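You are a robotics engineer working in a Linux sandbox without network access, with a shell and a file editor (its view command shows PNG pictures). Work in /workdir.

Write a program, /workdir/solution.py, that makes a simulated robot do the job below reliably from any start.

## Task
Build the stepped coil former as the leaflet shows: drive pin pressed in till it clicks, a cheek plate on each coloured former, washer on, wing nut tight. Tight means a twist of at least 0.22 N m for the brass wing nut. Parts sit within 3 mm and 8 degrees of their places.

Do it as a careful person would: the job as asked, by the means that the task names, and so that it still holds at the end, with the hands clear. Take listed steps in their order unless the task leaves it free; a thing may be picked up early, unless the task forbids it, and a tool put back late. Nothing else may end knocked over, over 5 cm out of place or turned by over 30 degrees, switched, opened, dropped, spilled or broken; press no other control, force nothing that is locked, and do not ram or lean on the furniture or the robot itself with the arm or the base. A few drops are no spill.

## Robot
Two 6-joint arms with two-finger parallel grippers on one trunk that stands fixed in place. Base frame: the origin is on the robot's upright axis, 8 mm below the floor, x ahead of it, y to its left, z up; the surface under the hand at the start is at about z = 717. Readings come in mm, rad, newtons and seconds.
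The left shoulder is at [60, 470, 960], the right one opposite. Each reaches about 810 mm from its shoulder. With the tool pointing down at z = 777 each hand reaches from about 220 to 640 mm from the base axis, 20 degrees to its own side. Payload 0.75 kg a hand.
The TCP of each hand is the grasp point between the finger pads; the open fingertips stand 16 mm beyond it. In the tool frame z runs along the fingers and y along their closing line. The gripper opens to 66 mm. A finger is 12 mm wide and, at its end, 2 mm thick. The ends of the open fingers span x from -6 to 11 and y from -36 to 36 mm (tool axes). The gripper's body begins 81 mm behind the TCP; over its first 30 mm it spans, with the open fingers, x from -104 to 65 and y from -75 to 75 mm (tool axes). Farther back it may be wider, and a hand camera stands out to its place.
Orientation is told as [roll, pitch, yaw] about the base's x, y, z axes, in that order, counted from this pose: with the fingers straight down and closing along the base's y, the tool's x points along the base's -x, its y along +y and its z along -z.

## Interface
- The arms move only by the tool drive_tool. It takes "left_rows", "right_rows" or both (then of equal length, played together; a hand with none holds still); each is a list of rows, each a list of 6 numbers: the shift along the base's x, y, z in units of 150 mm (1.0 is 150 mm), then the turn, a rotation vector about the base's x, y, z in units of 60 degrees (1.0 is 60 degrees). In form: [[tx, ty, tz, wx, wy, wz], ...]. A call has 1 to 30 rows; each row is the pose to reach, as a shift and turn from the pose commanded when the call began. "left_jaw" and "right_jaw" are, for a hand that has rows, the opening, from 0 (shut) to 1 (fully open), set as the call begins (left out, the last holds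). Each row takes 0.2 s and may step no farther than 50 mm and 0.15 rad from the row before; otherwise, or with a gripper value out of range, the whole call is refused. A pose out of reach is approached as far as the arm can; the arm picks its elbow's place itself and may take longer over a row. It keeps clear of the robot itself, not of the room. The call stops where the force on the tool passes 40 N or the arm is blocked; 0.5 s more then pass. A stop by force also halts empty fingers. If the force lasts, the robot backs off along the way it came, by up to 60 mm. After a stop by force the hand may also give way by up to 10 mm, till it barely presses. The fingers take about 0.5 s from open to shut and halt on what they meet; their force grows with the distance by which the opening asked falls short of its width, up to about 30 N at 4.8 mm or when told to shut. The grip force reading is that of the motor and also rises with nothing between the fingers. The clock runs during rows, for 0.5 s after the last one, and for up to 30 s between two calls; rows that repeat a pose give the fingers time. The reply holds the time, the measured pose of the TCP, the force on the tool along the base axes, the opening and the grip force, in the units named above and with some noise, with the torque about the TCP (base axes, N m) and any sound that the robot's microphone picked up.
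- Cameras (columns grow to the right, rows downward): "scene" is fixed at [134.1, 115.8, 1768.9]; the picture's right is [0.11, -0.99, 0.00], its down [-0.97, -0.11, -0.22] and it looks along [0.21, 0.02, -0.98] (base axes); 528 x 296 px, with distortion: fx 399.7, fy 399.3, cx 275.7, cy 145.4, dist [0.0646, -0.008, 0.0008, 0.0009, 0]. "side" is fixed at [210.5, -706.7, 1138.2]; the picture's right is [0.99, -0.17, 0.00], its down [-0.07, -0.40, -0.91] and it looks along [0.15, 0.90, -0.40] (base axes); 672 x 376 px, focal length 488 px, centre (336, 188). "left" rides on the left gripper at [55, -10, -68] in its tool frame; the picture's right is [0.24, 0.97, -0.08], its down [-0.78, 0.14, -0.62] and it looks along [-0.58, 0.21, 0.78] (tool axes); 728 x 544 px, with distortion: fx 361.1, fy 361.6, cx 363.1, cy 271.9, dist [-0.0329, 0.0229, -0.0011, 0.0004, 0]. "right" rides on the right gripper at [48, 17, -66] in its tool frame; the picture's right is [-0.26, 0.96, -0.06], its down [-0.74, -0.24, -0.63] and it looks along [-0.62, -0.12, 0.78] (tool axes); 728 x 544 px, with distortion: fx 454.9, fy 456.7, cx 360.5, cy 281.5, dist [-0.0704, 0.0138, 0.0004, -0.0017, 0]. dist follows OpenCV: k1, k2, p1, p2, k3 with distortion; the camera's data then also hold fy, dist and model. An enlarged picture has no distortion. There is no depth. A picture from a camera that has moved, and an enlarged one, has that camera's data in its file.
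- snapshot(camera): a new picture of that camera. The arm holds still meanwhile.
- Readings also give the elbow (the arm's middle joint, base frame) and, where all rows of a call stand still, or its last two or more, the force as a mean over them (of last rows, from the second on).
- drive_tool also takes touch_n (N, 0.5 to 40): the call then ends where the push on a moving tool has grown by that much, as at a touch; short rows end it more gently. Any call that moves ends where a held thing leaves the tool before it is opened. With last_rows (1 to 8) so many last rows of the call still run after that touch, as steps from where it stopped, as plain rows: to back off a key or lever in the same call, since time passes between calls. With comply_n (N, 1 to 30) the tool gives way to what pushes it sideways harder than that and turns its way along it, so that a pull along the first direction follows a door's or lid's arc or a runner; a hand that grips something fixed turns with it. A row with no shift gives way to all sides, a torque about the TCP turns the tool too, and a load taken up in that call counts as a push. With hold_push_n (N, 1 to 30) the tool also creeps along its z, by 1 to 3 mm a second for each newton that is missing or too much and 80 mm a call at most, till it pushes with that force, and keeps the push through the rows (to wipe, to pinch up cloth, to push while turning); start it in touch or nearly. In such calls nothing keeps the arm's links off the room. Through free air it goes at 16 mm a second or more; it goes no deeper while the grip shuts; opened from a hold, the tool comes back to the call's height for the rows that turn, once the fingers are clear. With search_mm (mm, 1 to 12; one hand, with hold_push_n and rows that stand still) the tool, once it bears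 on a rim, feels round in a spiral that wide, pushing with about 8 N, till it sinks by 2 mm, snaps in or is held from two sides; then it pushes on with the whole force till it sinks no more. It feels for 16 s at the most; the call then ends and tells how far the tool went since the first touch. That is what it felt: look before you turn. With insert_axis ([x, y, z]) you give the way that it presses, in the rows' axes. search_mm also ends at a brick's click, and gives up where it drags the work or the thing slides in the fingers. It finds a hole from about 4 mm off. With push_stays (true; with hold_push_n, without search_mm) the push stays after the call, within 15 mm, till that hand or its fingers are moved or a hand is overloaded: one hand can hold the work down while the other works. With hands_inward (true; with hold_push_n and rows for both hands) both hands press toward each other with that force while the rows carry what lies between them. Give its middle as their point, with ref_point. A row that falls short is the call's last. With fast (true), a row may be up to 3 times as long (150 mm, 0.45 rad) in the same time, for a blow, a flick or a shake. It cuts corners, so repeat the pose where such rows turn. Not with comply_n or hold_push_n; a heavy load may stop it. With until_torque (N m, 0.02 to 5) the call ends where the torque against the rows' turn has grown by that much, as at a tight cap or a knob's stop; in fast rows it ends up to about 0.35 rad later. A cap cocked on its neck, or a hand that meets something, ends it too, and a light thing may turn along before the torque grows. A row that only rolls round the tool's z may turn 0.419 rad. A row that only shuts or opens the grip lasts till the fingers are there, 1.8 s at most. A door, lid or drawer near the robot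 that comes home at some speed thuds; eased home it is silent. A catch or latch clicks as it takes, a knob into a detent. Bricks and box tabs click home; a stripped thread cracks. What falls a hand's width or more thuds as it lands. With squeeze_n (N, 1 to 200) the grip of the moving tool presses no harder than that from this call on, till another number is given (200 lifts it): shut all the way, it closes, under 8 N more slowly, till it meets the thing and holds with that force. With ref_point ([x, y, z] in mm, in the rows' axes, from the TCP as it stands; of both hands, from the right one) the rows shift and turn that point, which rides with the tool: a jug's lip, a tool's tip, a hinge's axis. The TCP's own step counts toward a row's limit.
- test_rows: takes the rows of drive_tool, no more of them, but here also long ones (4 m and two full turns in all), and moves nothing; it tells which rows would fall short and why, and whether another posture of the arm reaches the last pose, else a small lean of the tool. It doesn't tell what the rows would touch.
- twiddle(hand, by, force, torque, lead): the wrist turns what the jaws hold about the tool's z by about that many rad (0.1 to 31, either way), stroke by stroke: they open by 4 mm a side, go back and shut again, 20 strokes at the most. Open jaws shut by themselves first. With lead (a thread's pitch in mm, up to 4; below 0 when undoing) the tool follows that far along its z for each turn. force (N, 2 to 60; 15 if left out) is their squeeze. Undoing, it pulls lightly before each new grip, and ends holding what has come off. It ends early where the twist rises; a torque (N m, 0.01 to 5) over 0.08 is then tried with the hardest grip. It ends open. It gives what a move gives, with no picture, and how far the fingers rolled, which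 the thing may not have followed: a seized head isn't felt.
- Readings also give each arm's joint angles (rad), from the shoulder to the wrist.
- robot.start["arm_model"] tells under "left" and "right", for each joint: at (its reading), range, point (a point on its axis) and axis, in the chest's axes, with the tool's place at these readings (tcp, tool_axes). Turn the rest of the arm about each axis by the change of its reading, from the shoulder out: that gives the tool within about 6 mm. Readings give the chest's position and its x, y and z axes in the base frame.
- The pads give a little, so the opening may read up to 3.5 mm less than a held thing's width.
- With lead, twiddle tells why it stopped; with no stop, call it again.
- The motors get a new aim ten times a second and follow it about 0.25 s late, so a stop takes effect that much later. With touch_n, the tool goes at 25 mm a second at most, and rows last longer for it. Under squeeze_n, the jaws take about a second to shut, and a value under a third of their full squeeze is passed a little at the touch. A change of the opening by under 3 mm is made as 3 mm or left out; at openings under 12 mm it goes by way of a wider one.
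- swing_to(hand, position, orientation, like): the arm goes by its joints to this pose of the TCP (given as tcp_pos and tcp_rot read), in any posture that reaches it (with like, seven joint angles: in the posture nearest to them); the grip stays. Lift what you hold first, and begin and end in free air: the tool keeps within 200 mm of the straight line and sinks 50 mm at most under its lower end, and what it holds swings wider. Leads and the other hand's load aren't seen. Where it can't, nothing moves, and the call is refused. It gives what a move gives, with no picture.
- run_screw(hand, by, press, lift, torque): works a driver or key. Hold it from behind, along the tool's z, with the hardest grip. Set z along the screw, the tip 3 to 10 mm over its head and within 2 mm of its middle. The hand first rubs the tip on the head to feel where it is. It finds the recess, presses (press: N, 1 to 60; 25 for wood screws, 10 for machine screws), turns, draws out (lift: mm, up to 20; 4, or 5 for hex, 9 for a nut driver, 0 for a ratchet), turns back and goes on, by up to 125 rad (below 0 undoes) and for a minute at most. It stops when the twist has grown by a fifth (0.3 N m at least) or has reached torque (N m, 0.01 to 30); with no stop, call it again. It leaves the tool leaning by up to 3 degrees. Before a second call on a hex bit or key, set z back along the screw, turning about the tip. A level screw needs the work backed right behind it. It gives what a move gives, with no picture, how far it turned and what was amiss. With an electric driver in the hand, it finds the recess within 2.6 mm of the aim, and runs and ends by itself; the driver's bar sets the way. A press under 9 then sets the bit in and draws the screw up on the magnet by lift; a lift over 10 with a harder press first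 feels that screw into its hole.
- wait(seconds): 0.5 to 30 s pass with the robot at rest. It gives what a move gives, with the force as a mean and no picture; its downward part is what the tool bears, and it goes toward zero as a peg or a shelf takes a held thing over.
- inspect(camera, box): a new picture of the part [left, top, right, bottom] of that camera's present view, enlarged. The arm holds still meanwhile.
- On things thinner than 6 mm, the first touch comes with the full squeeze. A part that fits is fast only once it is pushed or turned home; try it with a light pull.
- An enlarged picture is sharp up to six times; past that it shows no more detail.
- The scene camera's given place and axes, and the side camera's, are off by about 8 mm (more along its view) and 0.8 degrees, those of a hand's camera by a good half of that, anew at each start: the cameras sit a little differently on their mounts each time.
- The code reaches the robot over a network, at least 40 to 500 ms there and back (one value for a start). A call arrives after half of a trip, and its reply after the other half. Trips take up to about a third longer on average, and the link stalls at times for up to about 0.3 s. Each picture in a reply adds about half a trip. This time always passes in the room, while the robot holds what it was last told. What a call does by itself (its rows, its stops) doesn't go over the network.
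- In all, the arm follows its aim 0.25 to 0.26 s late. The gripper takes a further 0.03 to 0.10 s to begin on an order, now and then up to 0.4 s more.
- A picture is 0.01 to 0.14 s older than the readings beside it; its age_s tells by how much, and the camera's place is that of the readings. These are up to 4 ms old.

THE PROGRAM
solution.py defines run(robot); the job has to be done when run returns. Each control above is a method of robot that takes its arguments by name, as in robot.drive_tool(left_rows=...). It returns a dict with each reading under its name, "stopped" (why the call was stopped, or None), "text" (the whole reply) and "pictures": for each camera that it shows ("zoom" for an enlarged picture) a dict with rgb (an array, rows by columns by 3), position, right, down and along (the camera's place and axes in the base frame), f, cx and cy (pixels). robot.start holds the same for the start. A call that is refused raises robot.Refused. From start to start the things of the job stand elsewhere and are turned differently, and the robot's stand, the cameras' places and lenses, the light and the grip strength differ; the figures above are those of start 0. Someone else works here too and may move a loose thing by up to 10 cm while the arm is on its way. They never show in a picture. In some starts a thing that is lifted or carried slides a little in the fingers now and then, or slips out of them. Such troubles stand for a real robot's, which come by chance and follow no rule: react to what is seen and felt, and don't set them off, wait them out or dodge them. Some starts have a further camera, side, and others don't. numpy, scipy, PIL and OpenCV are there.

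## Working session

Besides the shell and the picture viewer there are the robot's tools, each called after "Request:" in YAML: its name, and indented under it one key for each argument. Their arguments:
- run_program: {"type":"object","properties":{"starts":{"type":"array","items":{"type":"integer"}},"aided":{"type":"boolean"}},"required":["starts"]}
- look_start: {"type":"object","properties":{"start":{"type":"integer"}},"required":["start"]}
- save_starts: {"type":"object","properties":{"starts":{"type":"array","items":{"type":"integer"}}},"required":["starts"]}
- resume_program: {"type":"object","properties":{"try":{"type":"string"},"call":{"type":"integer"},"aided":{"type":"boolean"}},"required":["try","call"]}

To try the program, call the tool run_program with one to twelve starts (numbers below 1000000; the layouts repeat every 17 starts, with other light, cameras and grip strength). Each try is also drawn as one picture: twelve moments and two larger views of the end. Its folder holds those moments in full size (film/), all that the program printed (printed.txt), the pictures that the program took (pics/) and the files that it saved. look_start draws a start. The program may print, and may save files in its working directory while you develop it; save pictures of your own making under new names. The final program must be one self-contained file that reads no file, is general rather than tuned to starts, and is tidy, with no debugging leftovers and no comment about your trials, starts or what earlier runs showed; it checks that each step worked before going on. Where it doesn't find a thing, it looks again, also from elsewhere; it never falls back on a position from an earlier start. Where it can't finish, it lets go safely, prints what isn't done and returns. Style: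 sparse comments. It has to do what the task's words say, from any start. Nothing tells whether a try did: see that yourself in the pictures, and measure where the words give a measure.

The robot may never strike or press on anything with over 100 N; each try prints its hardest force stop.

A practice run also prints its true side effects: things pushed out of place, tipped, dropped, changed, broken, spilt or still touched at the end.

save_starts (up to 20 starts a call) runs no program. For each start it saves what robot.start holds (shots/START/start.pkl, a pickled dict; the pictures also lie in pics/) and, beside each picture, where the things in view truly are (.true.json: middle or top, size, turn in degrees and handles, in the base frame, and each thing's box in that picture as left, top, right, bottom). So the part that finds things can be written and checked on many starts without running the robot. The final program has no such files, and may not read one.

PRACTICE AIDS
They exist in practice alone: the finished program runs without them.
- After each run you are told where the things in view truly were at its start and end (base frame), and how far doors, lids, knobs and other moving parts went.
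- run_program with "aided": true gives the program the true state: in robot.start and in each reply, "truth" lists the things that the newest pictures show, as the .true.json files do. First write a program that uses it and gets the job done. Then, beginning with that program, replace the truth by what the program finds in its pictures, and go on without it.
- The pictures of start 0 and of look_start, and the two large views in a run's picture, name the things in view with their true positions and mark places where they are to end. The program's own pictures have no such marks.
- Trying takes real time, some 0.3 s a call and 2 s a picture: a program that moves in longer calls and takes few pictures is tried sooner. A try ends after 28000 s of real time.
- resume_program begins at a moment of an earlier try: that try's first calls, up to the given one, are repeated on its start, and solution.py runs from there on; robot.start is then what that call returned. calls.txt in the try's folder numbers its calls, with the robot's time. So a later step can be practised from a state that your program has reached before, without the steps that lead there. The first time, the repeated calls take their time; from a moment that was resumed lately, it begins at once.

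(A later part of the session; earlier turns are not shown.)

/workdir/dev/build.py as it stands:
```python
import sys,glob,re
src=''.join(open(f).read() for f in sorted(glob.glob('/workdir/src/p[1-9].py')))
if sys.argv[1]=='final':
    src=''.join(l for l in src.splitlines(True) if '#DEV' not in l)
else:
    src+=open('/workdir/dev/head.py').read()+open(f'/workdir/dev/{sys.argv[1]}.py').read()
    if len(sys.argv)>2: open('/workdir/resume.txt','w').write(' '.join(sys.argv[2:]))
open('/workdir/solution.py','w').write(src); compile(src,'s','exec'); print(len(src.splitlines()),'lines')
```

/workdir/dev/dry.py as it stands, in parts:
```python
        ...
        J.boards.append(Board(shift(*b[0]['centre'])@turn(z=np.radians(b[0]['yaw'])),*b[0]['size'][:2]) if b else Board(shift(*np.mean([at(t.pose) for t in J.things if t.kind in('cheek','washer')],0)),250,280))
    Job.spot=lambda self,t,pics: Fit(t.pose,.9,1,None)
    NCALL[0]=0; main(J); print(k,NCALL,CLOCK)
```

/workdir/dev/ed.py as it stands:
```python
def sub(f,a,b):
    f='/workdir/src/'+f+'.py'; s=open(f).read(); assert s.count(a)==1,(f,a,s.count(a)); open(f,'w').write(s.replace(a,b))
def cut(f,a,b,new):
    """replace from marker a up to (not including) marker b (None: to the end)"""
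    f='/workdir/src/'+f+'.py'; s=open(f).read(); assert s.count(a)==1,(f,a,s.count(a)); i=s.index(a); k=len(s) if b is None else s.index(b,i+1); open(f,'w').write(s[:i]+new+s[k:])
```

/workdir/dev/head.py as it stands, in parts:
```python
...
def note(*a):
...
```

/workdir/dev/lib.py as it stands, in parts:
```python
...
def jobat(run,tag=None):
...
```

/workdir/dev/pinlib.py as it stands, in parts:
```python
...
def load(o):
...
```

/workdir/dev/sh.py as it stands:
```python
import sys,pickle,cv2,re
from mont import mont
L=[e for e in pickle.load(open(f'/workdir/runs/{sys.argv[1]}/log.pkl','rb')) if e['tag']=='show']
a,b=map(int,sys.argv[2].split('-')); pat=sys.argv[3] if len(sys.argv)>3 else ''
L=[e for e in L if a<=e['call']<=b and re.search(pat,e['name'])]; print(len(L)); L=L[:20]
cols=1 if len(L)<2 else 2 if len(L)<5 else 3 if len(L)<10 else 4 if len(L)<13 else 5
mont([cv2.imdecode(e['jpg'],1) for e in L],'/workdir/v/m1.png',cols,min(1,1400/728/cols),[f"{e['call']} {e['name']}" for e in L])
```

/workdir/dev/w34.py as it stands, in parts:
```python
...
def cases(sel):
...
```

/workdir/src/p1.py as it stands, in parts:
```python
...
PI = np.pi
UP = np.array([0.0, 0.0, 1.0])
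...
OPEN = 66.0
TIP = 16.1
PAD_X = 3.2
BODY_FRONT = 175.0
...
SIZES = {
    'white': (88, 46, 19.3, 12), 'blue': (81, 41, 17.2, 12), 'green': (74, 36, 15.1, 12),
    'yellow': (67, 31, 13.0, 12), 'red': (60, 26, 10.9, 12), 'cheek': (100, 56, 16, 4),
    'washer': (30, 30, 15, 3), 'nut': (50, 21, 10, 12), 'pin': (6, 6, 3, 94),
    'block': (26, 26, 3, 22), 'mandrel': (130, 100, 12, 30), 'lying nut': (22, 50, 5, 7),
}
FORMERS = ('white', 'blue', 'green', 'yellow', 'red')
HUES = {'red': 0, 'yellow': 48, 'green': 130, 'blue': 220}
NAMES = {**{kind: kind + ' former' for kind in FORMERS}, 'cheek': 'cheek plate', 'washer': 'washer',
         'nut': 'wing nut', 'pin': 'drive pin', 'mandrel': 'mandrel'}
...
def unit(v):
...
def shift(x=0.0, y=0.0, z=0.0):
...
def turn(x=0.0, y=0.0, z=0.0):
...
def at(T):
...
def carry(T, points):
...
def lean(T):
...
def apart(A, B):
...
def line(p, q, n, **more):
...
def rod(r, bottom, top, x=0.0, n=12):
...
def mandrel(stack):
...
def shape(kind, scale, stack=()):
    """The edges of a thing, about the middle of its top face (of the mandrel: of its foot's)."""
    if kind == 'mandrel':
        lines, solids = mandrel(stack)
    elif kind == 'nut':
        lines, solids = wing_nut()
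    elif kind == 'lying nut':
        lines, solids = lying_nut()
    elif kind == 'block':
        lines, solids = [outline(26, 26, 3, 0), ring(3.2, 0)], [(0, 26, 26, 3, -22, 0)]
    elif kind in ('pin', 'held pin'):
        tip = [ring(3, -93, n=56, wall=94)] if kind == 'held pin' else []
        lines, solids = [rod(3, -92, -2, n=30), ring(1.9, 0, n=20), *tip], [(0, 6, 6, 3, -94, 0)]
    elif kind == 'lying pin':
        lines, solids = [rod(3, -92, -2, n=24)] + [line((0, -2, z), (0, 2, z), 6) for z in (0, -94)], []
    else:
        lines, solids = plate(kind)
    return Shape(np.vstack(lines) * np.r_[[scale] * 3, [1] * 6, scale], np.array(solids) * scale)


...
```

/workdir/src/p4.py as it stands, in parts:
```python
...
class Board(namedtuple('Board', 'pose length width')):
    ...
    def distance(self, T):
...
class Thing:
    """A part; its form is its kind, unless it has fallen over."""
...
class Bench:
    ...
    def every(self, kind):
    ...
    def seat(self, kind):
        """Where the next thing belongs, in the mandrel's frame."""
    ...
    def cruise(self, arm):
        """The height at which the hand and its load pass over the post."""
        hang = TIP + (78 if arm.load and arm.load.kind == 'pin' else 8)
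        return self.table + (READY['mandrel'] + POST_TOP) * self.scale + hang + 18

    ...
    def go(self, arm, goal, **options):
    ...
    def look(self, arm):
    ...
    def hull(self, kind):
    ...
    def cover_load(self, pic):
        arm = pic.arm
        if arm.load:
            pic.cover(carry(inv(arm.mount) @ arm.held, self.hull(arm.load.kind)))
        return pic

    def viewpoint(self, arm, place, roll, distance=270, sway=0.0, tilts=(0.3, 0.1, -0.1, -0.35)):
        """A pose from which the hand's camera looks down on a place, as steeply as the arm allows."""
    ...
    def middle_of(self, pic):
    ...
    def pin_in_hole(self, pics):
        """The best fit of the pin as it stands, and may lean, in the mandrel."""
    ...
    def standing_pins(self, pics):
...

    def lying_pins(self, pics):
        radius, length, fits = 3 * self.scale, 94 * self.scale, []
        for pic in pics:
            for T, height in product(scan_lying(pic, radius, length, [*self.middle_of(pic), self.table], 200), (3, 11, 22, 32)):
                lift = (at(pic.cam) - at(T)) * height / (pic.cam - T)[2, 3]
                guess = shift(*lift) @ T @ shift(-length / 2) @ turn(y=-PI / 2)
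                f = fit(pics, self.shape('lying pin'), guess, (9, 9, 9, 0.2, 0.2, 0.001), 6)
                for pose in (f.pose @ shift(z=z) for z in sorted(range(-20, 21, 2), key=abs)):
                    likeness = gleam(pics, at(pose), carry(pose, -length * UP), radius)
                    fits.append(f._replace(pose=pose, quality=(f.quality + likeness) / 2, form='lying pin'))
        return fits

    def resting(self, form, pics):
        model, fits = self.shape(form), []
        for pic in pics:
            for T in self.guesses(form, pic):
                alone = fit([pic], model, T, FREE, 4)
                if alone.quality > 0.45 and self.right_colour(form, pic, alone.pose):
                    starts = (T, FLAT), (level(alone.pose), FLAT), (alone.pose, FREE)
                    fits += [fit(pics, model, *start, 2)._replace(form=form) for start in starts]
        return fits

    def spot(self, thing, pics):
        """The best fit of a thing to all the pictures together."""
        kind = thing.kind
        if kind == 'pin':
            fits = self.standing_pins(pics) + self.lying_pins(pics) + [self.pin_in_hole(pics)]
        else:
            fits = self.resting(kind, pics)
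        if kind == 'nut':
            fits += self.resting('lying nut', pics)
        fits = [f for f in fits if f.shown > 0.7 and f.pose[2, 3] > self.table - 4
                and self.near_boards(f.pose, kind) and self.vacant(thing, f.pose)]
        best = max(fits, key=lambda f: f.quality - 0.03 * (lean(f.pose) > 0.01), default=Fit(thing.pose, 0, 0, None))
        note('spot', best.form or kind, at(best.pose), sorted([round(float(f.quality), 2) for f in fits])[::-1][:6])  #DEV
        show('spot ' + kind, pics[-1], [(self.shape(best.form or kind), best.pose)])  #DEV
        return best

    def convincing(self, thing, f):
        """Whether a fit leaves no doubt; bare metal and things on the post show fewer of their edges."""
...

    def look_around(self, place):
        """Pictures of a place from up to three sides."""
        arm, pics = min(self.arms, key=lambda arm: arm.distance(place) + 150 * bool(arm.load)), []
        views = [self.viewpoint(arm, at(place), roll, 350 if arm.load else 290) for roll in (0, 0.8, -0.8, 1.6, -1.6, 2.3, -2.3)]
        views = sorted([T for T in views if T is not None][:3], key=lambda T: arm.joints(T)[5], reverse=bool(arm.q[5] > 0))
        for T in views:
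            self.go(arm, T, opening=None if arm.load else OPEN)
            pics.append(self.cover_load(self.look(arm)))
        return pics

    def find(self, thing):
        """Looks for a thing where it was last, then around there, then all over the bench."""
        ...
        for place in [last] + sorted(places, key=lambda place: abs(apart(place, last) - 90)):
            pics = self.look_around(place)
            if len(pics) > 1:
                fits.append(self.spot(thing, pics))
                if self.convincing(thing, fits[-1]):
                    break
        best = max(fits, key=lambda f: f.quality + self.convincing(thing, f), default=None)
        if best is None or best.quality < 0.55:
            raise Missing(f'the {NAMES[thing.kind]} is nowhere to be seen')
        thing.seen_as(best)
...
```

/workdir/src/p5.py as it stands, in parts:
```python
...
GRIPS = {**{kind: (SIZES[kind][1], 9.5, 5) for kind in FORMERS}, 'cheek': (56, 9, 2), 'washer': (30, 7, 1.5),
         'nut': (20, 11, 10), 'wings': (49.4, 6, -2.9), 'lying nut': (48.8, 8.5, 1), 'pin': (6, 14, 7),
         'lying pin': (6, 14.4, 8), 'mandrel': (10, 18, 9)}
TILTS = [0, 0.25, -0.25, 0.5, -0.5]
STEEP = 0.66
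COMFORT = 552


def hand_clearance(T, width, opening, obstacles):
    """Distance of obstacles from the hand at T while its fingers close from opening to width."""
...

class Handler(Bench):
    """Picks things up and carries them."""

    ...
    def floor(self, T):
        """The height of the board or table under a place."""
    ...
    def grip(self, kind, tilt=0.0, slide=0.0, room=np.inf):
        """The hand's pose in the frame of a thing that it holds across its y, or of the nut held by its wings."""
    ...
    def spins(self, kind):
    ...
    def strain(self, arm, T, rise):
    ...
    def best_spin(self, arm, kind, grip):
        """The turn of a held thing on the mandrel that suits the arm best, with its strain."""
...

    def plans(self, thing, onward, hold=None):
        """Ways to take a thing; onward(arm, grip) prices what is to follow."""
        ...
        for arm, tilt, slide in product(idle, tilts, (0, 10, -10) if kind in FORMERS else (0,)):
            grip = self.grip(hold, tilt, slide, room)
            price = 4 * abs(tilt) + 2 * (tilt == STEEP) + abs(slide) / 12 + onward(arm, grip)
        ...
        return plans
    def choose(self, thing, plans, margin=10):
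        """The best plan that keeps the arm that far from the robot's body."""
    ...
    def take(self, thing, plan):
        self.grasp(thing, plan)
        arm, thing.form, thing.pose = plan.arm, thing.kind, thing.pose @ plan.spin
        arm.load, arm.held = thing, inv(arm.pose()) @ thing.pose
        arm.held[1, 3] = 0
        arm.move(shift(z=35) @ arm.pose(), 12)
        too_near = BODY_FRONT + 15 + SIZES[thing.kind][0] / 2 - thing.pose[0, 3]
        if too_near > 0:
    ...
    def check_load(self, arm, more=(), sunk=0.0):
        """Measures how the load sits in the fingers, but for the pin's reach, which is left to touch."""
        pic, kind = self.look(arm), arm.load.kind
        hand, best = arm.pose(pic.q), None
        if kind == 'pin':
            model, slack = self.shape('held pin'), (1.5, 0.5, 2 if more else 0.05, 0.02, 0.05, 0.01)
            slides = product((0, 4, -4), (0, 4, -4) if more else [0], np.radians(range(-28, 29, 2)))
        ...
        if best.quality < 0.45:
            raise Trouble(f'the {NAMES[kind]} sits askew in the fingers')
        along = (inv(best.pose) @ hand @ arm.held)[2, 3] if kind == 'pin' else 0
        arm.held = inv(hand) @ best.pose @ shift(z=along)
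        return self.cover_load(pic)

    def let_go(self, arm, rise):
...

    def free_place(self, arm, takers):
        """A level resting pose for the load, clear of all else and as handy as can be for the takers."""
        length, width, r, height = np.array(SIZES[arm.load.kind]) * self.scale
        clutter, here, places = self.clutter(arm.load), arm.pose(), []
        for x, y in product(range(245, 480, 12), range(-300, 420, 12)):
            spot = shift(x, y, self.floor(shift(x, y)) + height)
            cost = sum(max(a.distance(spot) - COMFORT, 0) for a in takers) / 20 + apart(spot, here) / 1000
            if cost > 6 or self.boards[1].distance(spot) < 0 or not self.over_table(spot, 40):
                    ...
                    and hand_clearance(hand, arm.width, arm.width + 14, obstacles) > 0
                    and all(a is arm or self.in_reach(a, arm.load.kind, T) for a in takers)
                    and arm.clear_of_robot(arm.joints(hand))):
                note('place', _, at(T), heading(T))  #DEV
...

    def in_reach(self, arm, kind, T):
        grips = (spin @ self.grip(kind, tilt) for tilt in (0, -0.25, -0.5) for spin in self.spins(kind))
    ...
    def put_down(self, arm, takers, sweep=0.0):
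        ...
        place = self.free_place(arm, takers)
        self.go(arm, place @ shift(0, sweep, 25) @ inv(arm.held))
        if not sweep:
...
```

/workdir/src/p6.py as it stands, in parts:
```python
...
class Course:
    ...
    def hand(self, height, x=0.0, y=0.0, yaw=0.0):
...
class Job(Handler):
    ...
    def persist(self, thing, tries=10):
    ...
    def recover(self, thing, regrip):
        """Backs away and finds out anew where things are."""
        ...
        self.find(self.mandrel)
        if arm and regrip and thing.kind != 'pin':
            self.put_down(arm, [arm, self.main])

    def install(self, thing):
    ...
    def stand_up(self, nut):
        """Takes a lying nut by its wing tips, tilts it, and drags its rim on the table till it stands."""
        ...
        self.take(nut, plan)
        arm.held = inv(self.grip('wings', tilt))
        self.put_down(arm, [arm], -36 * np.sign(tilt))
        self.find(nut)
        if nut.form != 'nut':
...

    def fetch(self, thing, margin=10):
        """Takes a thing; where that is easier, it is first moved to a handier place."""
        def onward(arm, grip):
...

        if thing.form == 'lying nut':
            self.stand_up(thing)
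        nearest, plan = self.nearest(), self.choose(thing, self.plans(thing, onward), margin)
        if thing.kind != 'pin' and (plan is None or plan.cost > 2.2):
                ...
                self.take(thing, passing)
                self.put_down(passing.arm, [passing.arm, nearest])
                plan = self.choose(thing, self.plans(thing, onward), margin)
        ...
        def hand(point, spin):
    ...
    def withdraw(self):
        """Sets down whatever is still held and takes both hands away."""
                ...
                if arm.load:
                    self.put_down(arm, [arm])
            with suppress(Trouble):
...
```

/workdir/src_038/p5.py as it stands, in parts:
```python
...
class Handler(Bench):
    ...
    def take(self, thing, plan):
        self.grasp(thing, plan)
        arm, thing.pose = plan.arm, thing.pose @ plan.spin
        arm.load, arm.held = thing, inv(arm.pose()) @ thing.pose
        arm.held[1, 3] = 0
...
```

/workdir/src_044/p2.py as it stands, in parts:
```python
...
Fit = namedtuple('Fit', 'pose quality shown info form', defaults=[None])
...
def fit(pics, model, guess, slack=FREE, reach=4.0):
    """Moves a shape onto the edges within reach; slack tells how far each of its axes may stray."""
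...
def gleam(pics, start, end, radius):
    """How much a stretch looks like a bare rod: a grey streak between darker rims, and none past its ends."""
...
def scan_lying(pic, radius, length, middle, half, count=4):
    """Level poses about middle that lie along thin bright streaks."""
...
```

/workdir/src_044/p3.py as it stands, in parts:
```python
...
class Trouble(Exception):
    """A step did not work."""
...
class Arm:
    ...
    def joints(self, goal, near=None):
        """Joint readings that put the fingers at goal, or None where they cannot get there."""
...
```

View /workdir/v/m1.png

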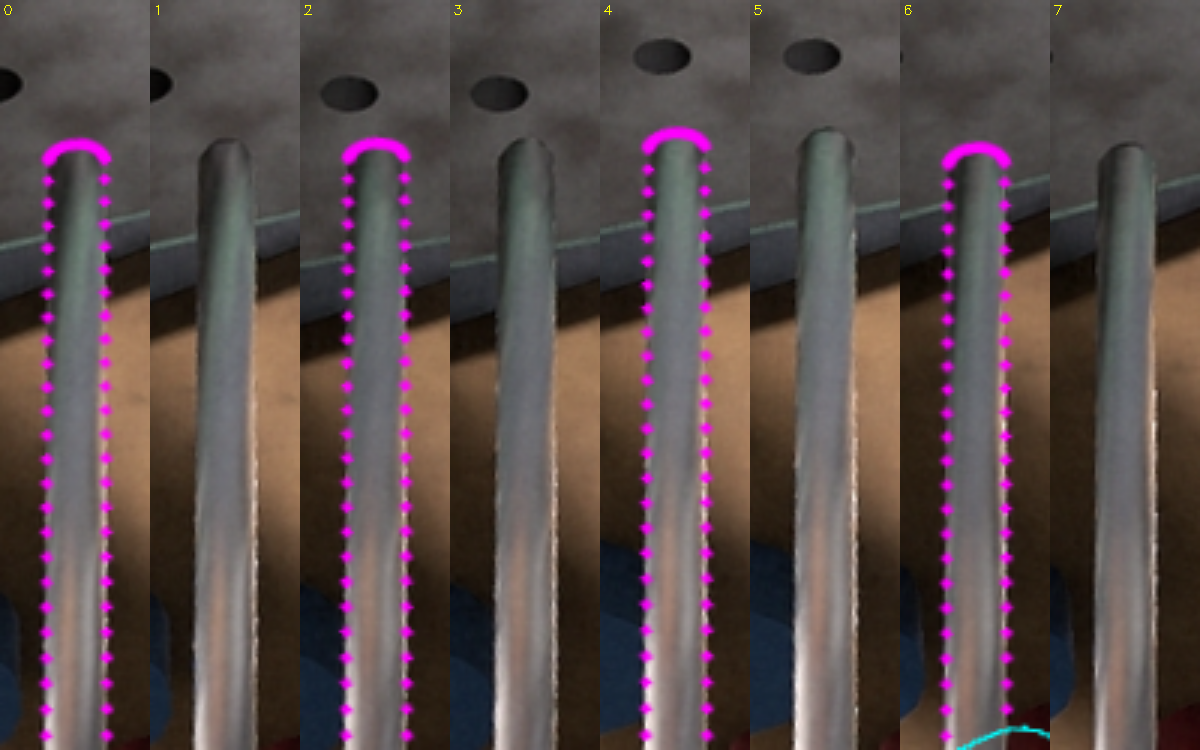

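```bash
cd /workdir/dev && cat > w37.py <<'E'
from w34 import *
import w34
w34.D=D+pickle.load(open('pins45.pkl','rb'))
for run,own,s,mount,held in cases(['036','038','044','045']):
    M=shape('held pin',s); out=[]
    for o in own[:4]:
        p=load(o); hand=p.cam@inv(mount); H=inv(hand)@o['pose']
        z=unit(H[:3,2]*[1,0,1]); y=np.array([0,np.sign(H[1,1]),0]); G=shift(H[0,3],0,H[2,3]); G[:3,:3]=np.c_[np.cross(y,z),y,z]
        f=max((fit([p],M,hand@G@turn(y=t),(1.5,.5,.05,.02,.05,.01),1.0) for t in np.arange(-4,5)*.025),key=lambda f:f.quality)
        out.append(f"{f.quality:.2f} {carry(inv(hand)@f.pose,[[0,0,-14],[0,0,-94*s]])[:,1].round(1)}")
    print(run,*out)
E
timeout 560 python3 w37.py
```

```text
036_start2 0.89 [-0.1  0.1] 0.86 [0.2 0. ] 0.81 [ 0.2 -0. ] 0.73 [-0.1  0.5]
036_start35 0.90 [-0.1 -0.2] 1.00 [-0.2 -0.1] 0.93 [-0.1  0.3]
036_start47 0.87 [-0.9 -1. ] 0.98 [ 0.  -0.2] 0.98 [-0.2 -0.1]
036_start48 0.96 [-0.  0.] 0.98 [0.1 0.1] 1.00 [-0.1  0.1]
036_start49 0.88 [ 0.6 -0. ] 0.78 [0.6 1.8] 0.76 [-0.  -0.3] 0.88 [ 0. -0.]
036_start52 0.90 [ 0.4 -0. ] 0.84 [ 0.1 -0.1] 1.00 [-0.1  0.2]
038_start20 0.99 [-0.3 -0.1] 0.97 [-0.3 -0.3] 0.99 [-0.3 -0.4]
038_start21 0.88 [-0.2  0.4] 0.99 [-0.1 -0.1] 0.82 [-0.5 -1.8]
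038_start22 0.95 [-0.2  0.1] 0.95 [-0.  -0.3] 0.78 [ 0.2 -0.5] 0.88 [-0.2 -1.1]
038_start23 0.86 [ 0.1 -0.4] 0.93 [-0.2 -0.4] 0.96 [-0.1  0.1]
038_start24 0.99 [0.4 0.3] 1.00 [-0.   0.2] 0.75 [-0.6 -1.5] 0.57 [-0.2 -1.4]
038_start25 0.78 [0.7 0.7] 0.67 [0.7 1.3] 0.80 [0.5 0.2] 0.68 [0.2 0.6]
038_start36 0.86 [ 0.1 -0.3] 0.96 [-0.2 -0.2] 0.87 [-0.1 -0.1]
038_start69 0.91 [-0.3  0.1] 1.00 [-0.4 -0.2] 0.91 [-0.3 -0.2]
044_start26 0.79 [0.  0.3] 0.84 [-0.   0.1] 0.84 [-0.   0.2]
044_start27 0.69 [-0.1  0.4] 0.84 [0.2 0.6] 0.96 [-0.1 -0. ]
044_start28 0.97 [0.1 0.5] 0.86 [-0.   0.1] 0.92 [0.  0.3]
044_start29 0.96 [-0.  -0.4] 0.94 [ 0.1 -0.2] 0.94 [0.1 0.8]
044_start30 0.43 [ 0.  -0.2] 0.89 [0.2 0.9] 0.66 [0.6 1.2] 0.65 [0.1 0.1]
044_start31 0.98 [ 0.1 -0.4] 1.00 [-0.1  0.1] 0.89 [-0.2 -0.6] 0.98 [-0.3 -0.6]
044_start32 0.74 [ 0.  -1.3] 0.97 [0.2 0.1] 0.87 [0.1 0.2]
044_start33 1.00 [-0.2 -0.1] 0.94 [-0.1 -0.3] 0.79 [ 0.5 -0.7] 0.86 [ 0.3 -0.3]
044_start34 0.85 [ 0.1 -0. ] 0.96 [0.1 0.1] 0.89 [-0.1  0.1] 0.94 [-0.1  0. ]
044_start86 0.88 [-0.2 -0.1] 1.00 [ 0.  -0.3] 0.93 [ 0.  -0.4]
045_start2 0.83 [-0.1 -1. ] 0.77 [-0.5 -1.3] 0.81 [-0.6 -2.9] 0.82 [ 0.1 -0.1]
045_start23 0.83 [-0.3  0.3] 0.93 [-0.  -0.2] 0.93 [0.1 0.1] 0.96 [ 0.  -0.2]
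045_start24 0.99 [0.3 0.2] 0.97 [-0.1  0.1] 1.00 [ 0.1 -0. ] 0.50 [-0.2 -0.4]
045_start25 0.70 [ 0.  -1.2] 0.86 [0.4 0.5] 0.90 [-0.2  0.6] 0.92 [0.2 0.7]
045_start28 0.97 [-0.1  0. ] 0.79 [-0.   0.5] 0.93 [0.1 0.1] 0.94 [-0.1  0.1]
045_start30 0.76 [0.  0.2] 0.82 [-0.6 -1.5] 0.78 [0.1 0.1] 0.81 [ 0.2 -0. ]
045_start31 0.89 [-0.2 -0. ] 1.00 [-0.2 -0.1] 0.92 [-0.1 -0.4] 0.95 [-0.1  0.1]
045_start33 1.00 [-0.2 -0.2] 0.97 [-0.1 -0.2] 0.94 [-0.1 -0.2] 0.94 [ 0. -0.]
```

```bash
cd /workdir/dev && grep -c between_pads ../src/p5.py; python3 - <<'E'
from ed import *
sub('p5',"(1.5, 0.5, 2 if more else 0.05, 0.02, 0.05, 0.01)","(1.5, 0.05, 2 if more else 0.05, 0.0005, 0.05, 0.001)")
sub('p5',"""        along = (inv(best.pose) @ hand @ arm.held)[2, 3] if kind == 'pin' else 0
        arm.held = inv(hand) @ best.pose @ shift(z=along)
""","""        held = inv(hand) @ best.pose
        arm.held = between_pads(held @ shift(z=(inv(held) @ arm.held)[2, 3])) if kind == 'pin' else held
""")
sub('p5',"""class Handler(Bench):
""",'''def between_pads(held):
    """A held rod's pose, laid into the plane halfway between the flat pads."""
    y, z = unit(held[:3, 1] * [0, 1, 0]), unit(held[:3, 2] * [1, 0, 1])
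    T = shift(held[0, 3], 0, held[2, 3])
    T[:3, :3] = np.c_[np.cross(y, z), y, z]
    return T


class Handler(Bench):
''')
E
cat > w38.py <<'E'
from w34 import *
D=pickle.load(open('pins45.pkl','rb'))
class A: pass
for run in sys.argv[1:]:
    j=jobat(run); side=[l for l in open(f'/workdir/runs/{run}/notes.txt') if ' plan pin ' in l][0].split()[4]; arm=j.arms[side=='right']; s=j.scale
    for w in [o for o in D if o['run']==run and not o['own']][:6]:
        o=[o for o in D if o['run']==run and o['own'] and o['call']==w['call']][0]; a,b=load(o),load(w); a.arm=arm
        hand=a.cam@inv(arm.mount); j.look=lambda arm:a; arm.pose=lambda q=None:hand; arm.load=Thing('pin',o['pose'])
        arm.held=shift(PAD_X,0,TIP-4)@turn(y=.1)@shift(-PAD_X,0,4-TIP)@between_pads(inv(hand)@o['pose']); t=time.time(); print(run,o['call'],end=' ')
        j.check_load(arm,[b]); print('     tip',carry(arm.held,[0,0,-94*s])-carry(inv(hand)@o['pose'],[0,0,-94*s]),round(time.time()-t))
E
timeout 560 python3 w38.py 045_start2 045_start23 045_start30 045_start33 | paste - - | sed 's/  */ /g'
```

```text
0
045_start2 122 held pin 0.8173913043478261 0.7129629629629629 [-0.54 0.04 1.88 0.01 -6.34 0. ] w 65.9	 tip [-0.86 2.2 0.58] 4
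045_start2 135 held pin 0.8141592920353983 0.7129629629629629 [-0.57 0.01 1.92 0. -6.43 0. ] w 65.9	 tip [-0.98 2.4 0.67] 4
045_start2 144 held pin 0.7719298245614035 0.7102803738317757 [-1. 0.05 2.49 0.01 -6.98 0. ] w 65.9	 tip [-1.31 3.05 0.97] 4
045_start2 157 held pin 0.7739130434782608 0.719626168224299 [-0.71 0.05 2.05 0.01 -6.73 0. ] w 65.9	 tip [-1.17 3.93 0.91] 3
045_start2 172 held pin 0.8157894736842105 0.7129629629629629 [-1.27 0.04 2.68 0.01 -7.17 0. ] w 65.9	 tip [-1.4 3.44 1.09] 4
045_start2 187 held pin 0.7699115044247787 0.7102803738317757 [-1.33 0.06 2.66 0.01 -7.3 0. ] w 65.9	 tip [-1.51 3.53 1.18] 3
045_start23 91 held pin 0.7083333333333334 0.6851851851851852 [-1.22 0.04 -0.17 0.01 -5.75 0. ] w 66.0	 tip [-0.03 -0.11 -0.03] 3
045_start23 105 held pin 0.8970588235294118 0.6415094339622641 [-1.79 0. -0.21 -0.01 -5.63 -0. ] w 66.0	 tip [ 0.03 0.07 -0.01] 3
045_start30 103 held pin 0.7621951219512195 0.822429906542056 [-0.67 0.03 -0.08 0.01 -5.6 0. ] w 66.0	 tip [-0. -0.09 -0.02] 3
045_start30 113 held pin 0.8765432098765432 0.8504672897196262 [-1.58 0.01 -0.09 0. -5.72 0. ] w 66.0	 tip [0.04 0.01 0.06] 3
045_start33 125 held pin 0.8933333333333333 0.7333333333333333 [-1.21 -0.06 -0.01 -0.02 -5.72 -0. ] w 66.0	 tip [0.01 0.16 0.13] 4
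045_start33 138 held pin 0.8954248366013072 0.7547169811320755 [-1.21 -0. -0.02 -0. -5.69 -0. ] w 66.0	 tip [0. 0.01 0.1 ] 4
045_start33 152 held pin 0.8741258741258742 0.7169811320754716 [-2.14 -0.08 -0.09 -0.04 -5.77 -0. ] w 66.0	 tip [0.02 0.25 0.19] 3
```

```bash
cd /workdir/dev && sed -n 186,200p ../runs/044_start33/calls.txt | cut -c1-100; ls ../runs/044_start33/pics | grep -E "^(18|19|20).*png" | tr '\n' ' '; python3 - <<'E'
from ed import *
cut('p4',"    def lying_pins(","    def resting(",'''    def lying_pins(self, pics):
        radius, length, fits = 3 * self.scale, 94 * self.scale, []
        for pic in pics:
            streaks = scan_lying(pic, radius, length, [*self.middle_of(pic), self.table], 200)
            for T, (height, slant) in product(streaks, [(3, 0), *product((11, 20, 30), (0, 0.22, -0.22))]):
                lift = (at(pic.cam) - at(T)) * height / (pic.cam - T)[2, 3]
                guess = shift(*lift) @ T @ turn(y=slant) @ shift(-length / 2) @ turn(y=-PI / 2)
                f = fit(pics, self.shape('lying pin'), guess, (9, 9, 9, 0.2, 0.2, 0.001), 6)
                poses = [f.pose @ shift(z=z) for z in sorted(range(-20, 21, 2), key=abs) if f.quality > 0.35]
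                for pose in poses:
                    likeness = gleam(pics, at(pose), carry(pose, -length * UP), radius)
                    fits.append(f._replace(pose=pose, quality=(f.quality + likeness) / 2, form='lying pin'))
        return fits

''')
cut('p4',"    def look_around(","    def find(",'''    def look_around(self, place, distance=290, **how):
        """Pictures of a place from up to three sides."""
        arm, pics = min(self.arms, key=lambda arm: arm.distance(place) + 150 * bool(arm.load)), []
        distance += 60 * bool(arm.load)
        views = [self.viewpoint(arm, at(place), roll, distance, **how) for roll in (0, 0.8, -0.8, 1.6, -1.6, 2.3, -2.3)]
        views = [T for T in views if T is not None][:3]
        for T in sorted(views, key=lambda T: arm.joints(T)[5], reverse=bool(arm.q[5] > 0)):
            self.go(arm, T, opening=None if arm.load else OPEN)
            pics.append(self.cover_load(self.look(arm)))
        return pics

    def search(self, thing, place):
        """The best fit of a thing round a place; the height of a lying pin needs slanting views as well."""
        pics = self.look_around(place)
        f = self.spot(thing, pics) if len(pics) > 1 else Fit(thing.pose, 0, 0, None)
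        if f.form == 'lying pin' and f.quality > 0.5:
            f = self.spot(thing, pics[:1] + self.look_around(f.pose @ shift(z=-45), 250, tilts=(-0.1, -0.35)))
        return f

''')
sub('p4',"""            pics = self.look_around(place)
            if len(pics) > 1:
                fits.append(self.spot(thing, pics))
                if self.convincing(thing, fits[-1]):
                    break
        best = max(fits, key=lambda f: f.quality + self.convincing(thing, f), default=None)
        if best is None or best.quality < 0.55:
""","""            fits.append(self.search(thing, place))
            if self.convincing(thing, fits[-1]):
                break
        best = max(fits, key=lambda f: f.quality + self.convincing(thing, f))
        if best.quality < 0.55:
""")
E
cat > e16.py <<'E'
def main(j):
    try:
        for a in j.arms: a.lead = np.zeros(6)
        pin = j.every('pin')[0]; j.recover(pin, False); pin.pose = j.mandrel.pose @ j.seat('pin') @ shift(z=30)
        j.persist(pin, 4); note('DONE'); print('DONE')
    finally: j.withdraw()
E
cd ..; python3 dev/build.py e16 044_start33 46
```

```text
186 436.1 s inspect
187 446.0 s drive_tool
188 446.2 s inspect
189 449.7 s drive_tool
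190 449.9 s inspect
191 453.2 s drive_tool
192 453.4 s inspect
193 460.3 s test_rows
194 466.5 s drive_tool
195 467.7 s drive_tool
196 469.2 s drive_tool
197 469.3 s inspect
198 471.4 s drive_tool
199 471.6 s inspect
200 473.0 s drive_tool
189_zoom.png 193_zoom.png 197_zoom.png 199_zoom.png 201_zoom.png 203_zoom.png 209_zoom.png 1938 lines
```

Request:
resume_program:
  try: "044_start33"
  call: 165

```text
start 33: the program ran to its end; ended at 743 s after 129 calls; force stops 0; side effects: none; picture: runs/046_start33/film.png
truly, at the start (base frame, mm): mandrel foot middle [384.0, 43.0, 766.0], turned -73.0 degrees; white former middle [347.0, -109.0, 718.0], turned -38.0 degrees; brown cheek plate middle [399.0, 389.0, 722.0], turned 1.0 degrees; blue former middle [269.0, -145.0, 718.0], turned 168.0 degrees; brown cheek plate middle [400.0, 298.0, 722.0], turned 1.0 degrees; green former middle [275.0, -228.0, 718.0], turned 94.0 degrees; brown cheek plate middle [401.0, 207.0, 722.0], turned 1.0 degrees; yellow former middle [412.0, -292.0, 718.0], turned 169.0 degrees; brown cheek plate middle [273.0, 389.0, 722.0], turned -2.0 degrees; red former middle [401.0, -193.0, 718.0], turned 72.0 degrees; brown cheek plate middle [281.0, 293.0, 722.0], turned 9.0 degrees; wide washer middle [278.0, 205.0, 722.0], turned 86.0 degrees; drive pin middle [322.0, -284.0, 758.0], turned 36.0 degrees; brass wing nut middle [295.0, -330.0, 723.0], turned 132.0 degrees; former board middle [336.0, -213.0, 719.0], turned -87.0 degrees; cheek board middle [339.0, 297.0, 712.0], turned -89.0 degrees
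truly, at the end (base frame, mm): mandrel foot middle [312.0, 6.0, 766.0], turned -93.0 degrees; white former middle [348.0, -111.0, 718.0], turned -36.0 degrees; brown cheek plate middle [399.0, 389.0, 722.0], turned 1.0 degrees; blue former middle [269.0, -145.0, 718.0], turned 168.0 degrees; brown cheek plate middle [400.0, 298.0, 722.0], turned 1.0 degrees; green former middle [275.0, -228.0, 718.0], turned 94.0 degrees; brown cheek plate middle [401.0, 207.0, 722.0], turned 1.0 degrees; yellow former middle [412.0, -292.0, 718.0], turned 169.0 degrees; brown cheek plate middle [273.0, 389.0, 722.0], turned -2.0 degrees; red former middle [401.0, -193.0, 718.0], turned 72.0 degrees; brown cheek plate middle [281.0, 293.0, 722.0], turned 9.0 degrees; wide washer middle [278.0, 205.0, 722.0], turned 86.0 degrees; drive pin middle [282.0, -63.0, 729.0], turned 21.0 degrees; brass wing nut middle [295.0, -330.0, 723.0], turned 132.0 degrees; cheek board middle [339.0, 297.0, 712.0], turned -89.0 degrees; former board middle [336.0, -213.0, 719.0], turned -87.0 degrees
ote('DONE'); print('DONE')
    ~~~~~~~~~^^^^^^^^
  File "solution.py", line 1472, in persist
    return self.install(thing)
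           ~~~~~~~~~~~~^^^^^^^
  File "solution.py", line 1502, in install
    self.fetch(thing)
    ~~~~~~~~~~^^^^^^^
  File "solution.py", line 1625, in fetch
    self.take(thing, plan)
    ~~~~~~~~~^^^^^^^^^^^^^
  File "solution.py", line 1288, in take
    self.grasp(thing, plan)
    ~~~~~~~~~~^^^^^^^^^^^^^
  File "solution.py", line 1285, in grasp
    raise Trouble(f'the fingers did not get the {NAMES[kind]}')
<run_path>.Trouble: the fingers did not get the drive pin
```

```bash
cd /workdir && grep -vE "settle|mandrel|^ " runs/046_start33/notes.txt | sed 's/  */ /g' | cut -c1-120 | head -44; cd dev; python3 sh.py 046_start33 50-115 "pin"
```

```text
61 spot pin [314.05 -44.38 797.51] [0.55, 0.55, 0.55, 0.55, 0.54, 0.54]
67 spot pin [209.44 267.89 804.55] [0.64, 0.56, 0.55, 0.53, 0.51, 0.51]
67 FOUND pin [209.44 267.89 804.55] 0.001 0.64
70 REFUSED [214.11 259.44 806.07] fall short: row 5, 6 (row 5: the arm would meet the robot's body; short by 33.0 mm and
71 REFUSED [215.2 260.26 806.07] fall short: row 5, 6 (row 5: the arm would meet the robot's body; short by 25.0 mm and 
72 REFUSED [212.79 259.1 806.06] fall short: row 5, 6 (row 5: the arm would meet the robot's body; short by 33.0 mm and 
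73 REFUSED [215.91 261.43 806.09] fall short: row 6 (row 6: the arm would meet the robot's body; short by 13.0 mm and 0.
74 REFUSED [211.45 259.29 806.06] fall short: row 5, 6 (row 5: the arm would meet the robot's body; short by 26.0 mm and
75 plan pin 0.661 left tilt -0.0 19.9 5 10
77 refresh pin 0.1 1.0 [-0.77 -0.85 -0.1 0. 0. 0.01]
77 TROUBLE the drive pin is not where it was
90 spot pin [219.73 290.25 804.65] [0.35, 0.35, 0.35, 0.35, 0.35, 0.35]
96 spot pin [ 223.38 -165.7 804.22] [0.54, 0.5, 0.45, 0.43, 0.4, 0.4]
102 spot pin [316.61 -16.03 815.71] [0.75, 0.42, 0.4, 0.4, 0.4, 0.4]
102 FOUND pin [316.61 -16.03 815.71] 0.078 0.75
107 pin top 0.512 1.0 [-3.79 -3.49 3.56]
110 pin top 0.487 1.0 [-3.71 -3.57 3.16]
110 TROUBLE the drive pin does not stand in its hole
125 spot lying pin [ 276.49 -101.85 716.91] [0.61, 0.61, 0.6, 0.6, 0.6, 0.6]
131 spot lying pin [ 275.73 -102.05 717.97] [0.68, 0.68, 0.68, 0.68, 0.68, 0.67]
131 FOUND lying pin [ 275.73 -102.05 717.97] 1.242 0.681
131 TROUBLE the drive pin cannot be reached
148 spot lying pin [278.59 -93.45 714.19] [0.65, 0.64, 0.64, 0.64, 0.64, 0.64]
154 spot lying pin [ 276.04 -102.15 718.17] [0.62, 0.62, 0.62, 0.62, 0.61, 0.61]
154 FOUND lying pin [ 276.04 -102.15 718.17] 1.246 0.62
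157 plan lying pin 13.876 left tilt 1.07 19.9 0 10
161 refresh pin 0.817 1.0 [-0.48 -0.38 0.13 0.72 0.3 0.36]
163 refresh pin 0.783 1.0 [ 0.14 -0.28 -0.38 0.34 1.35 0.61]
166 at grip [ 0.67 1.46 -0.05]
169 width 0.0 5.9
171 TROUBLE the fingers did not get the drive pin
175 Traceback (most recent call last):
<run_path>.Trouble: the fingers did not get the drive pin

175 END t 742.9 cpu 100.411
9
```

View /workdir/v/m1.png

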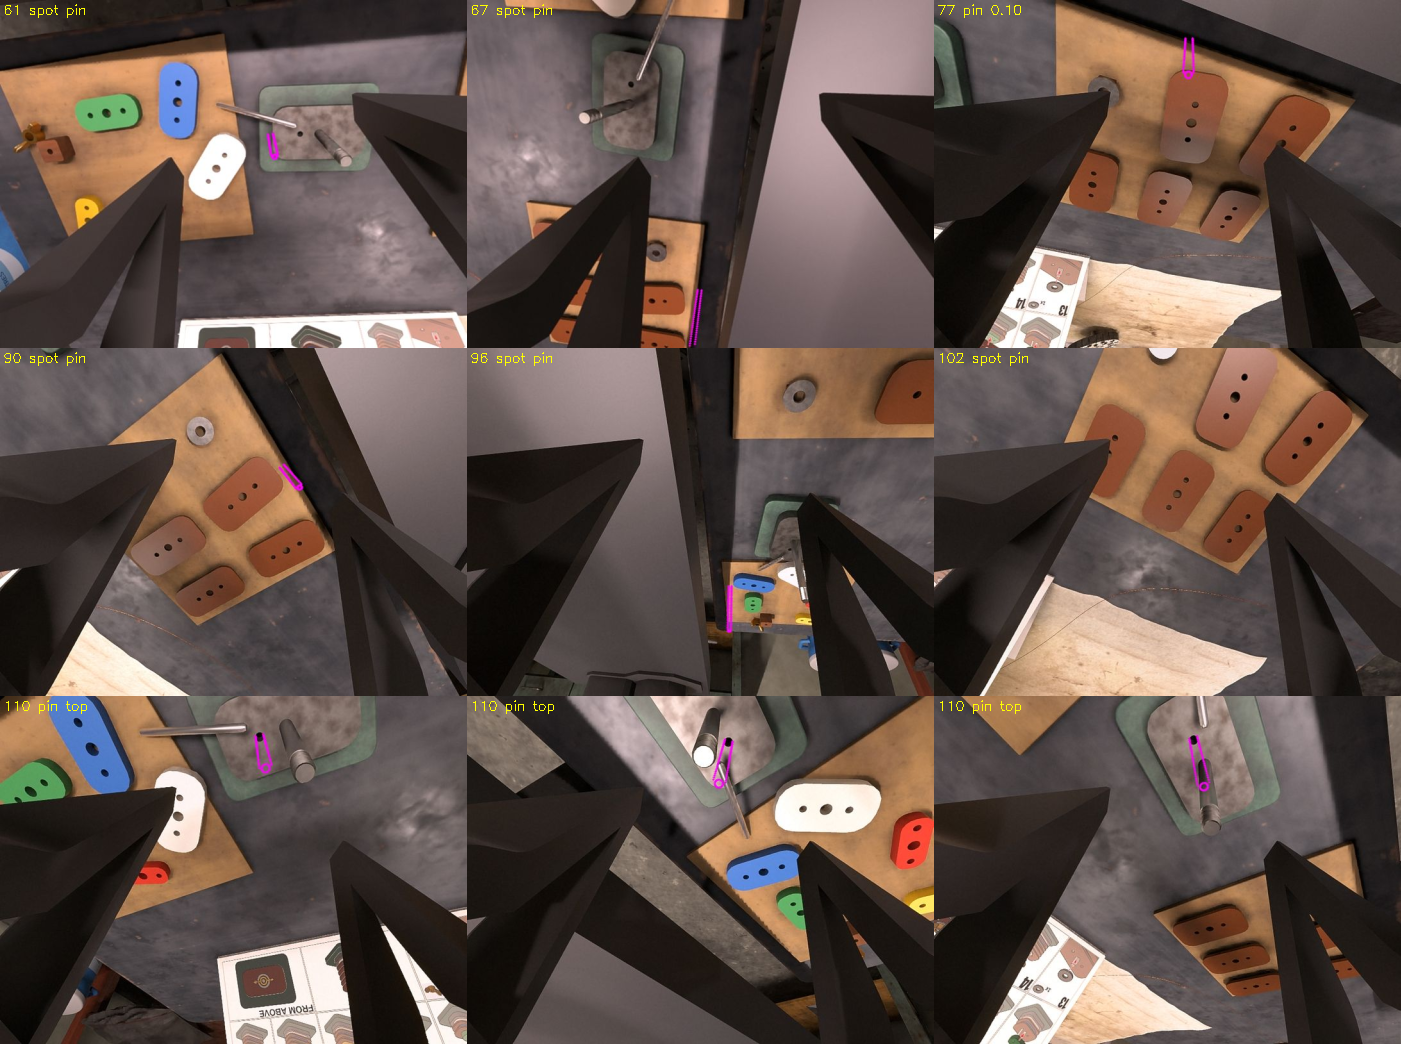

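```bash
cd /workdir/dev && python3 - <<'E'
from ed import *
sub('p1',"'lying nut': (22, 50, 5, 7),\n","'lying nut': (22, 50, 5, 7),\n    'lying pin': (94, 6, 2, 3.5),\n")
sub('p1',"""        lines, solids = [rod(3, -92, -2, n=24)] + [line((0, -2, z), (0, 2, z), 6) for z in (0, -94)], []
""","""        sides = [line((-45, 0, 0), (45, 0, 0), 24, tube=r) for r in (3, -3)]
        lines, solids = sides + [line((x, -2, 0), (x, 2, 0), 6) for x in (47, -47)], []
""")
cut('p4',"    def lying_pins(","    def resting(",'''    def lying_pins(self, pics):
        radius, length, fits = 3 * self.scale, 94 * self.scale, []
        for pic in pics:
            streaks = scan_lying(pic, radius, length, [*self.middle_of(pic), self.table], 200)
            for T, (height, slant) in product(streaks, [(3, 0), *product((11, 20, 30), (0, 0.25, -0.25))]):
                lift = (at(pic.cam) - at(T)) * height / (pic.cam - T)[2, 3]
                f = fit(pics, self.shape('lying pin'), shift(*lift) @ T @ turn(y=slant), (9, 9, 9, 0.001, 0.2, 0.2), 6)
                for x in sorted(range(-20, 21, 2), key=abs) if f.quality > 0.35 else ():
                    likeness = gleam(pics, *(at(f.pose @ shift(x + end * length)) for end in (0.5, -0.5)), radius)
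                    fits.append(f._replace(pose=f.pose @ shift(x), quality=(f.quality + likeness) / 2, form='lying pin'))
        return fits

''')
sub('p4','''    def spot(self, thing, pics):
        """The best fit of a thing to all the pictures together."""
        kind = thing.kind
        if kind == 'pin':
            fits = self.standing_pins(pics) + self.lying_pins(pics) + [self.pin_in_hole(pics)]
''','''    def spot(self, thing, pics, place=None):
        """The best fit of a thing to all the pictures together, which may be those of one place."""
        kind = thing.kind
        if kind == 'pin':
            fits = self.standing_pins(pics) + [self.pin_in_hole(pics)]
            fits = [f for f in fits if place is None or apart(f.pose, place) < 130] + self.lying_pins(pics)
''')
cut('p4',"    def search(","    def find(",'''    def search(self, thing, place):
        """The best fit of a thing round a place; what may be the pin is looked at from the sides as well."""
        pics = self.look_around(place)
        f = self.spot(thing, pics, place) if len(pics) > 1 else Fit(thing.pose, 0, 0, None)
        if thing.kind == 'pin' and f.quality > 0.45:
            f = self.spot(thing, pics[:1] + self.look_around(f.pose, 270, tilts=(-0.1, -0.35)), f.pose)
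        return f

''')
sub('p4',"78 if arm.load and arm.load.kind == 'pin' else 8","78 if arm.load and arm.load.form == 'pin' else 8")
sub('p4',"self.hull(arm.load.kind)","self.hull(arm.load.form)")
sub('p5',"'lying pin': (6, 14.4, 8),","'lying pin': (6, 5, 0),")
sub('p5',"""        if kind == 'lying pin':
            return [np.eye(4), shift(z=-94 * self.scale) @ turn(PI)]
""","")
cut('p5',"    def plans(","            grip = self.grip(hold, tilt, slide, room)",'''    def plans(self, thing, onward, hold=None, ways=None):
        """Plans to take a thing at these tilts and slides; onward(arm, grip) prices what is to follow."""
        hold, obstacles, plans = hold or thing.form, self.obstacles(thing), []
        width = GRIPS[hold][0] * self.scale
        room = max(thing.pose[2, 3] - self.floor(thing.pose), SIZES[thing.form][3] * self.scale) + 1
        tilts = TILTS + ([0.63, -0.63, 0.78, -0.78] if hold in ('pin', 'mandrel') else [STEEP])
        ways = ways or product(tilts, (0, 10, -10) if hold in FORMERS else [0])
        for arm, (tilt, slide) in product([arm for arm in self.arms if not arm.load], ways):
''')
sub('p5',"""        arm, thing.form, thing.pose = plan.arm, thing.kind, thing.pose @ plan.spin
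""","""        arm, thing.pose = plan.arm, thing.pose @ plan.spin
""")
sub('p5',"SIZES[thing.kind][0] / 2 - thing.pose[0, 3]","SIZES[thing.form][0] / 2 - thing.pose[0, 3]")
sub('p5',"        pic, kind = self.look(arm), arm.load.kind\n","        pic, kind = self.look(arm), arm.load.form\n")
sub('p5',"f'the {NAMES[kind]} sits askew","f'the {NAMES[arm.load.kind]} sits askew")
sub('p5','''    def free_place(self, arm, takers):
        """A level resting pose for the load, clear of all else and as handy as can be for the takers."""
        length, width, r, height = np.array(SIZES[arm.load.kind]) * self.scale
''','''    def free_place(self, arm, taker):
        """A level resting pose for the load, clear of all else and handy for the arm that takes it next."""
        length, width, r, height = np.array(SIZES[arm.load.form]) * self.scale
''')
sub('p5',"for a in takers) / 20","for a in (arm, taker)) / 20")
sub('p5',"""                    and all(a is arm or self.in_reach(a, arm.load.kind, T) for a in takers)
""","""                    and self.handy(taker, arm.load, T)
""")
cut('p5',"    def in_reach(","        self.go(arm, place @ shift(0, sweep, 25)",'''    def handy(self, arm, thing, T):
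        """Whether the arm could easily take a thing that lies at T."""
        if thing.form == 'lying pin':
            hands = [T @ spin @ self.grip(thing.form, *BY_END) for spin in self.spins(thing.form)]
            return any(self.strain(arm, hand, 150) < 1.5 and carry(hand, -150 * UP)[0] > BODY_FRONT + 70
                       and hand_clearance(hand, 6, 20, self.obstacles(thing)) > 3 for hand in hands)
        grips = (spin @ self.grip(thing.form, tilt) for tilt in (0, -0.25, -0.5) for spin in self.spins(thing.form))
        return thing is arm.load or any(self.strain(arm, T @ grip, 150) < 1.5 for grip in grips)

    def put_down(self, arm, taker, sweep=0.0):
        """Sets the load down in a free place, coming in from sweep along the load's y."""
        place = self.free_place(arm, taker)
''')
sub('p5',"STEEP = 0.66\n","STEEP = 0.66\nBY_END = (-0.5, -37)\n")
sub('p6',"""        if arm and regrip and thing.kind != 'pin':
            self.put_down(arm, [arm, self.main])
""","""        if arm and thing.form != 'pin' and (regrip or thing.form == 'lying pin'):
            self.put_down(arm, self.main)
""")
sub('p6',"""        arm.held = inv(self.grip('wings', tilt))
        self.put_down(arm, [arm], -36 * np.sign(tilt))
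""","""        nut.form, arm.held = 'nut', inv(self.grip('wings', tilt))
        self.put_down(arm, arm, -36 * np.sign(tilt))
""")
sub('p6',"self.put_down(passing.arm, [passing.arm, nearest])","self.put_down(passing.arm, nearest)")
sub('p6',"self.put_down(arm, [arm])","self.put_down(arm, arm)")
sub('p6',"""    def fetch(self, thing, margin=10):
""",'''    def pick_up(self, pin):
        """Takes a lying pin by one end; where it lies badly, it is first laid in a better place."""
        def onward(arm, grip):
            return self.best_spin(arm, 'pin', inv(upright) @ grip)[0]

        def take(plans):
            plan = self.choose(pin, plans) or self.choose(pin, plans, 0)
            if plan is None:
                raise Trouble('the drive pin cannot be reached')
            self.take(pin, plan)
            return plan.arm

        upright = shift(-47 * self.scale) @ turn(y=-PI / 2)
        taker = min(self.arms, key=lambda arm: onward(arm, self.grip(pin.form, *BY_END)) + arm.distance(pin.pose) / 100)
        if lean(pin.pose) > 0.1 or not self.handy(taker, pin, pin.pose):
            self.put_down(take(self.plans(pin, lambda *_: 0, ways=product(TILTS, (0, 15, -15)))), taker)
            self.find(pin)
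        arm = take(self.plans(pin, onward, ways=[BY_END]))
        pin.form, arm.held = 'pin', between_pads(arm.held @ upright)

    def fetch(self, thing, margin=10):
''')
sub('p6',"""        if thing.form == 'lying nut':
            self.stand_up(thing)
""","""        if thing.form == 'lying pin':
            return self.pick_up(thing)
        if thing.form == 'lying nut':
            self.stand_up(thing)
""")
E
sed -i 's/Job.spot=lambda self,t,pics:/Job.spot=lambda self,t,pics,place=None:/' dry.py; grep -n "takers\|in_reach" ../src/*.py; cd ..; python3 dev/build.py full && timeout 560 python3 dev/dry.py 5 2>&1 | tail -3;  python3 dev/build.py e16 044_start33 46
```

```text
1963 lines
DONE
5 [570] [1035.5999999999988]
1964 lines
```

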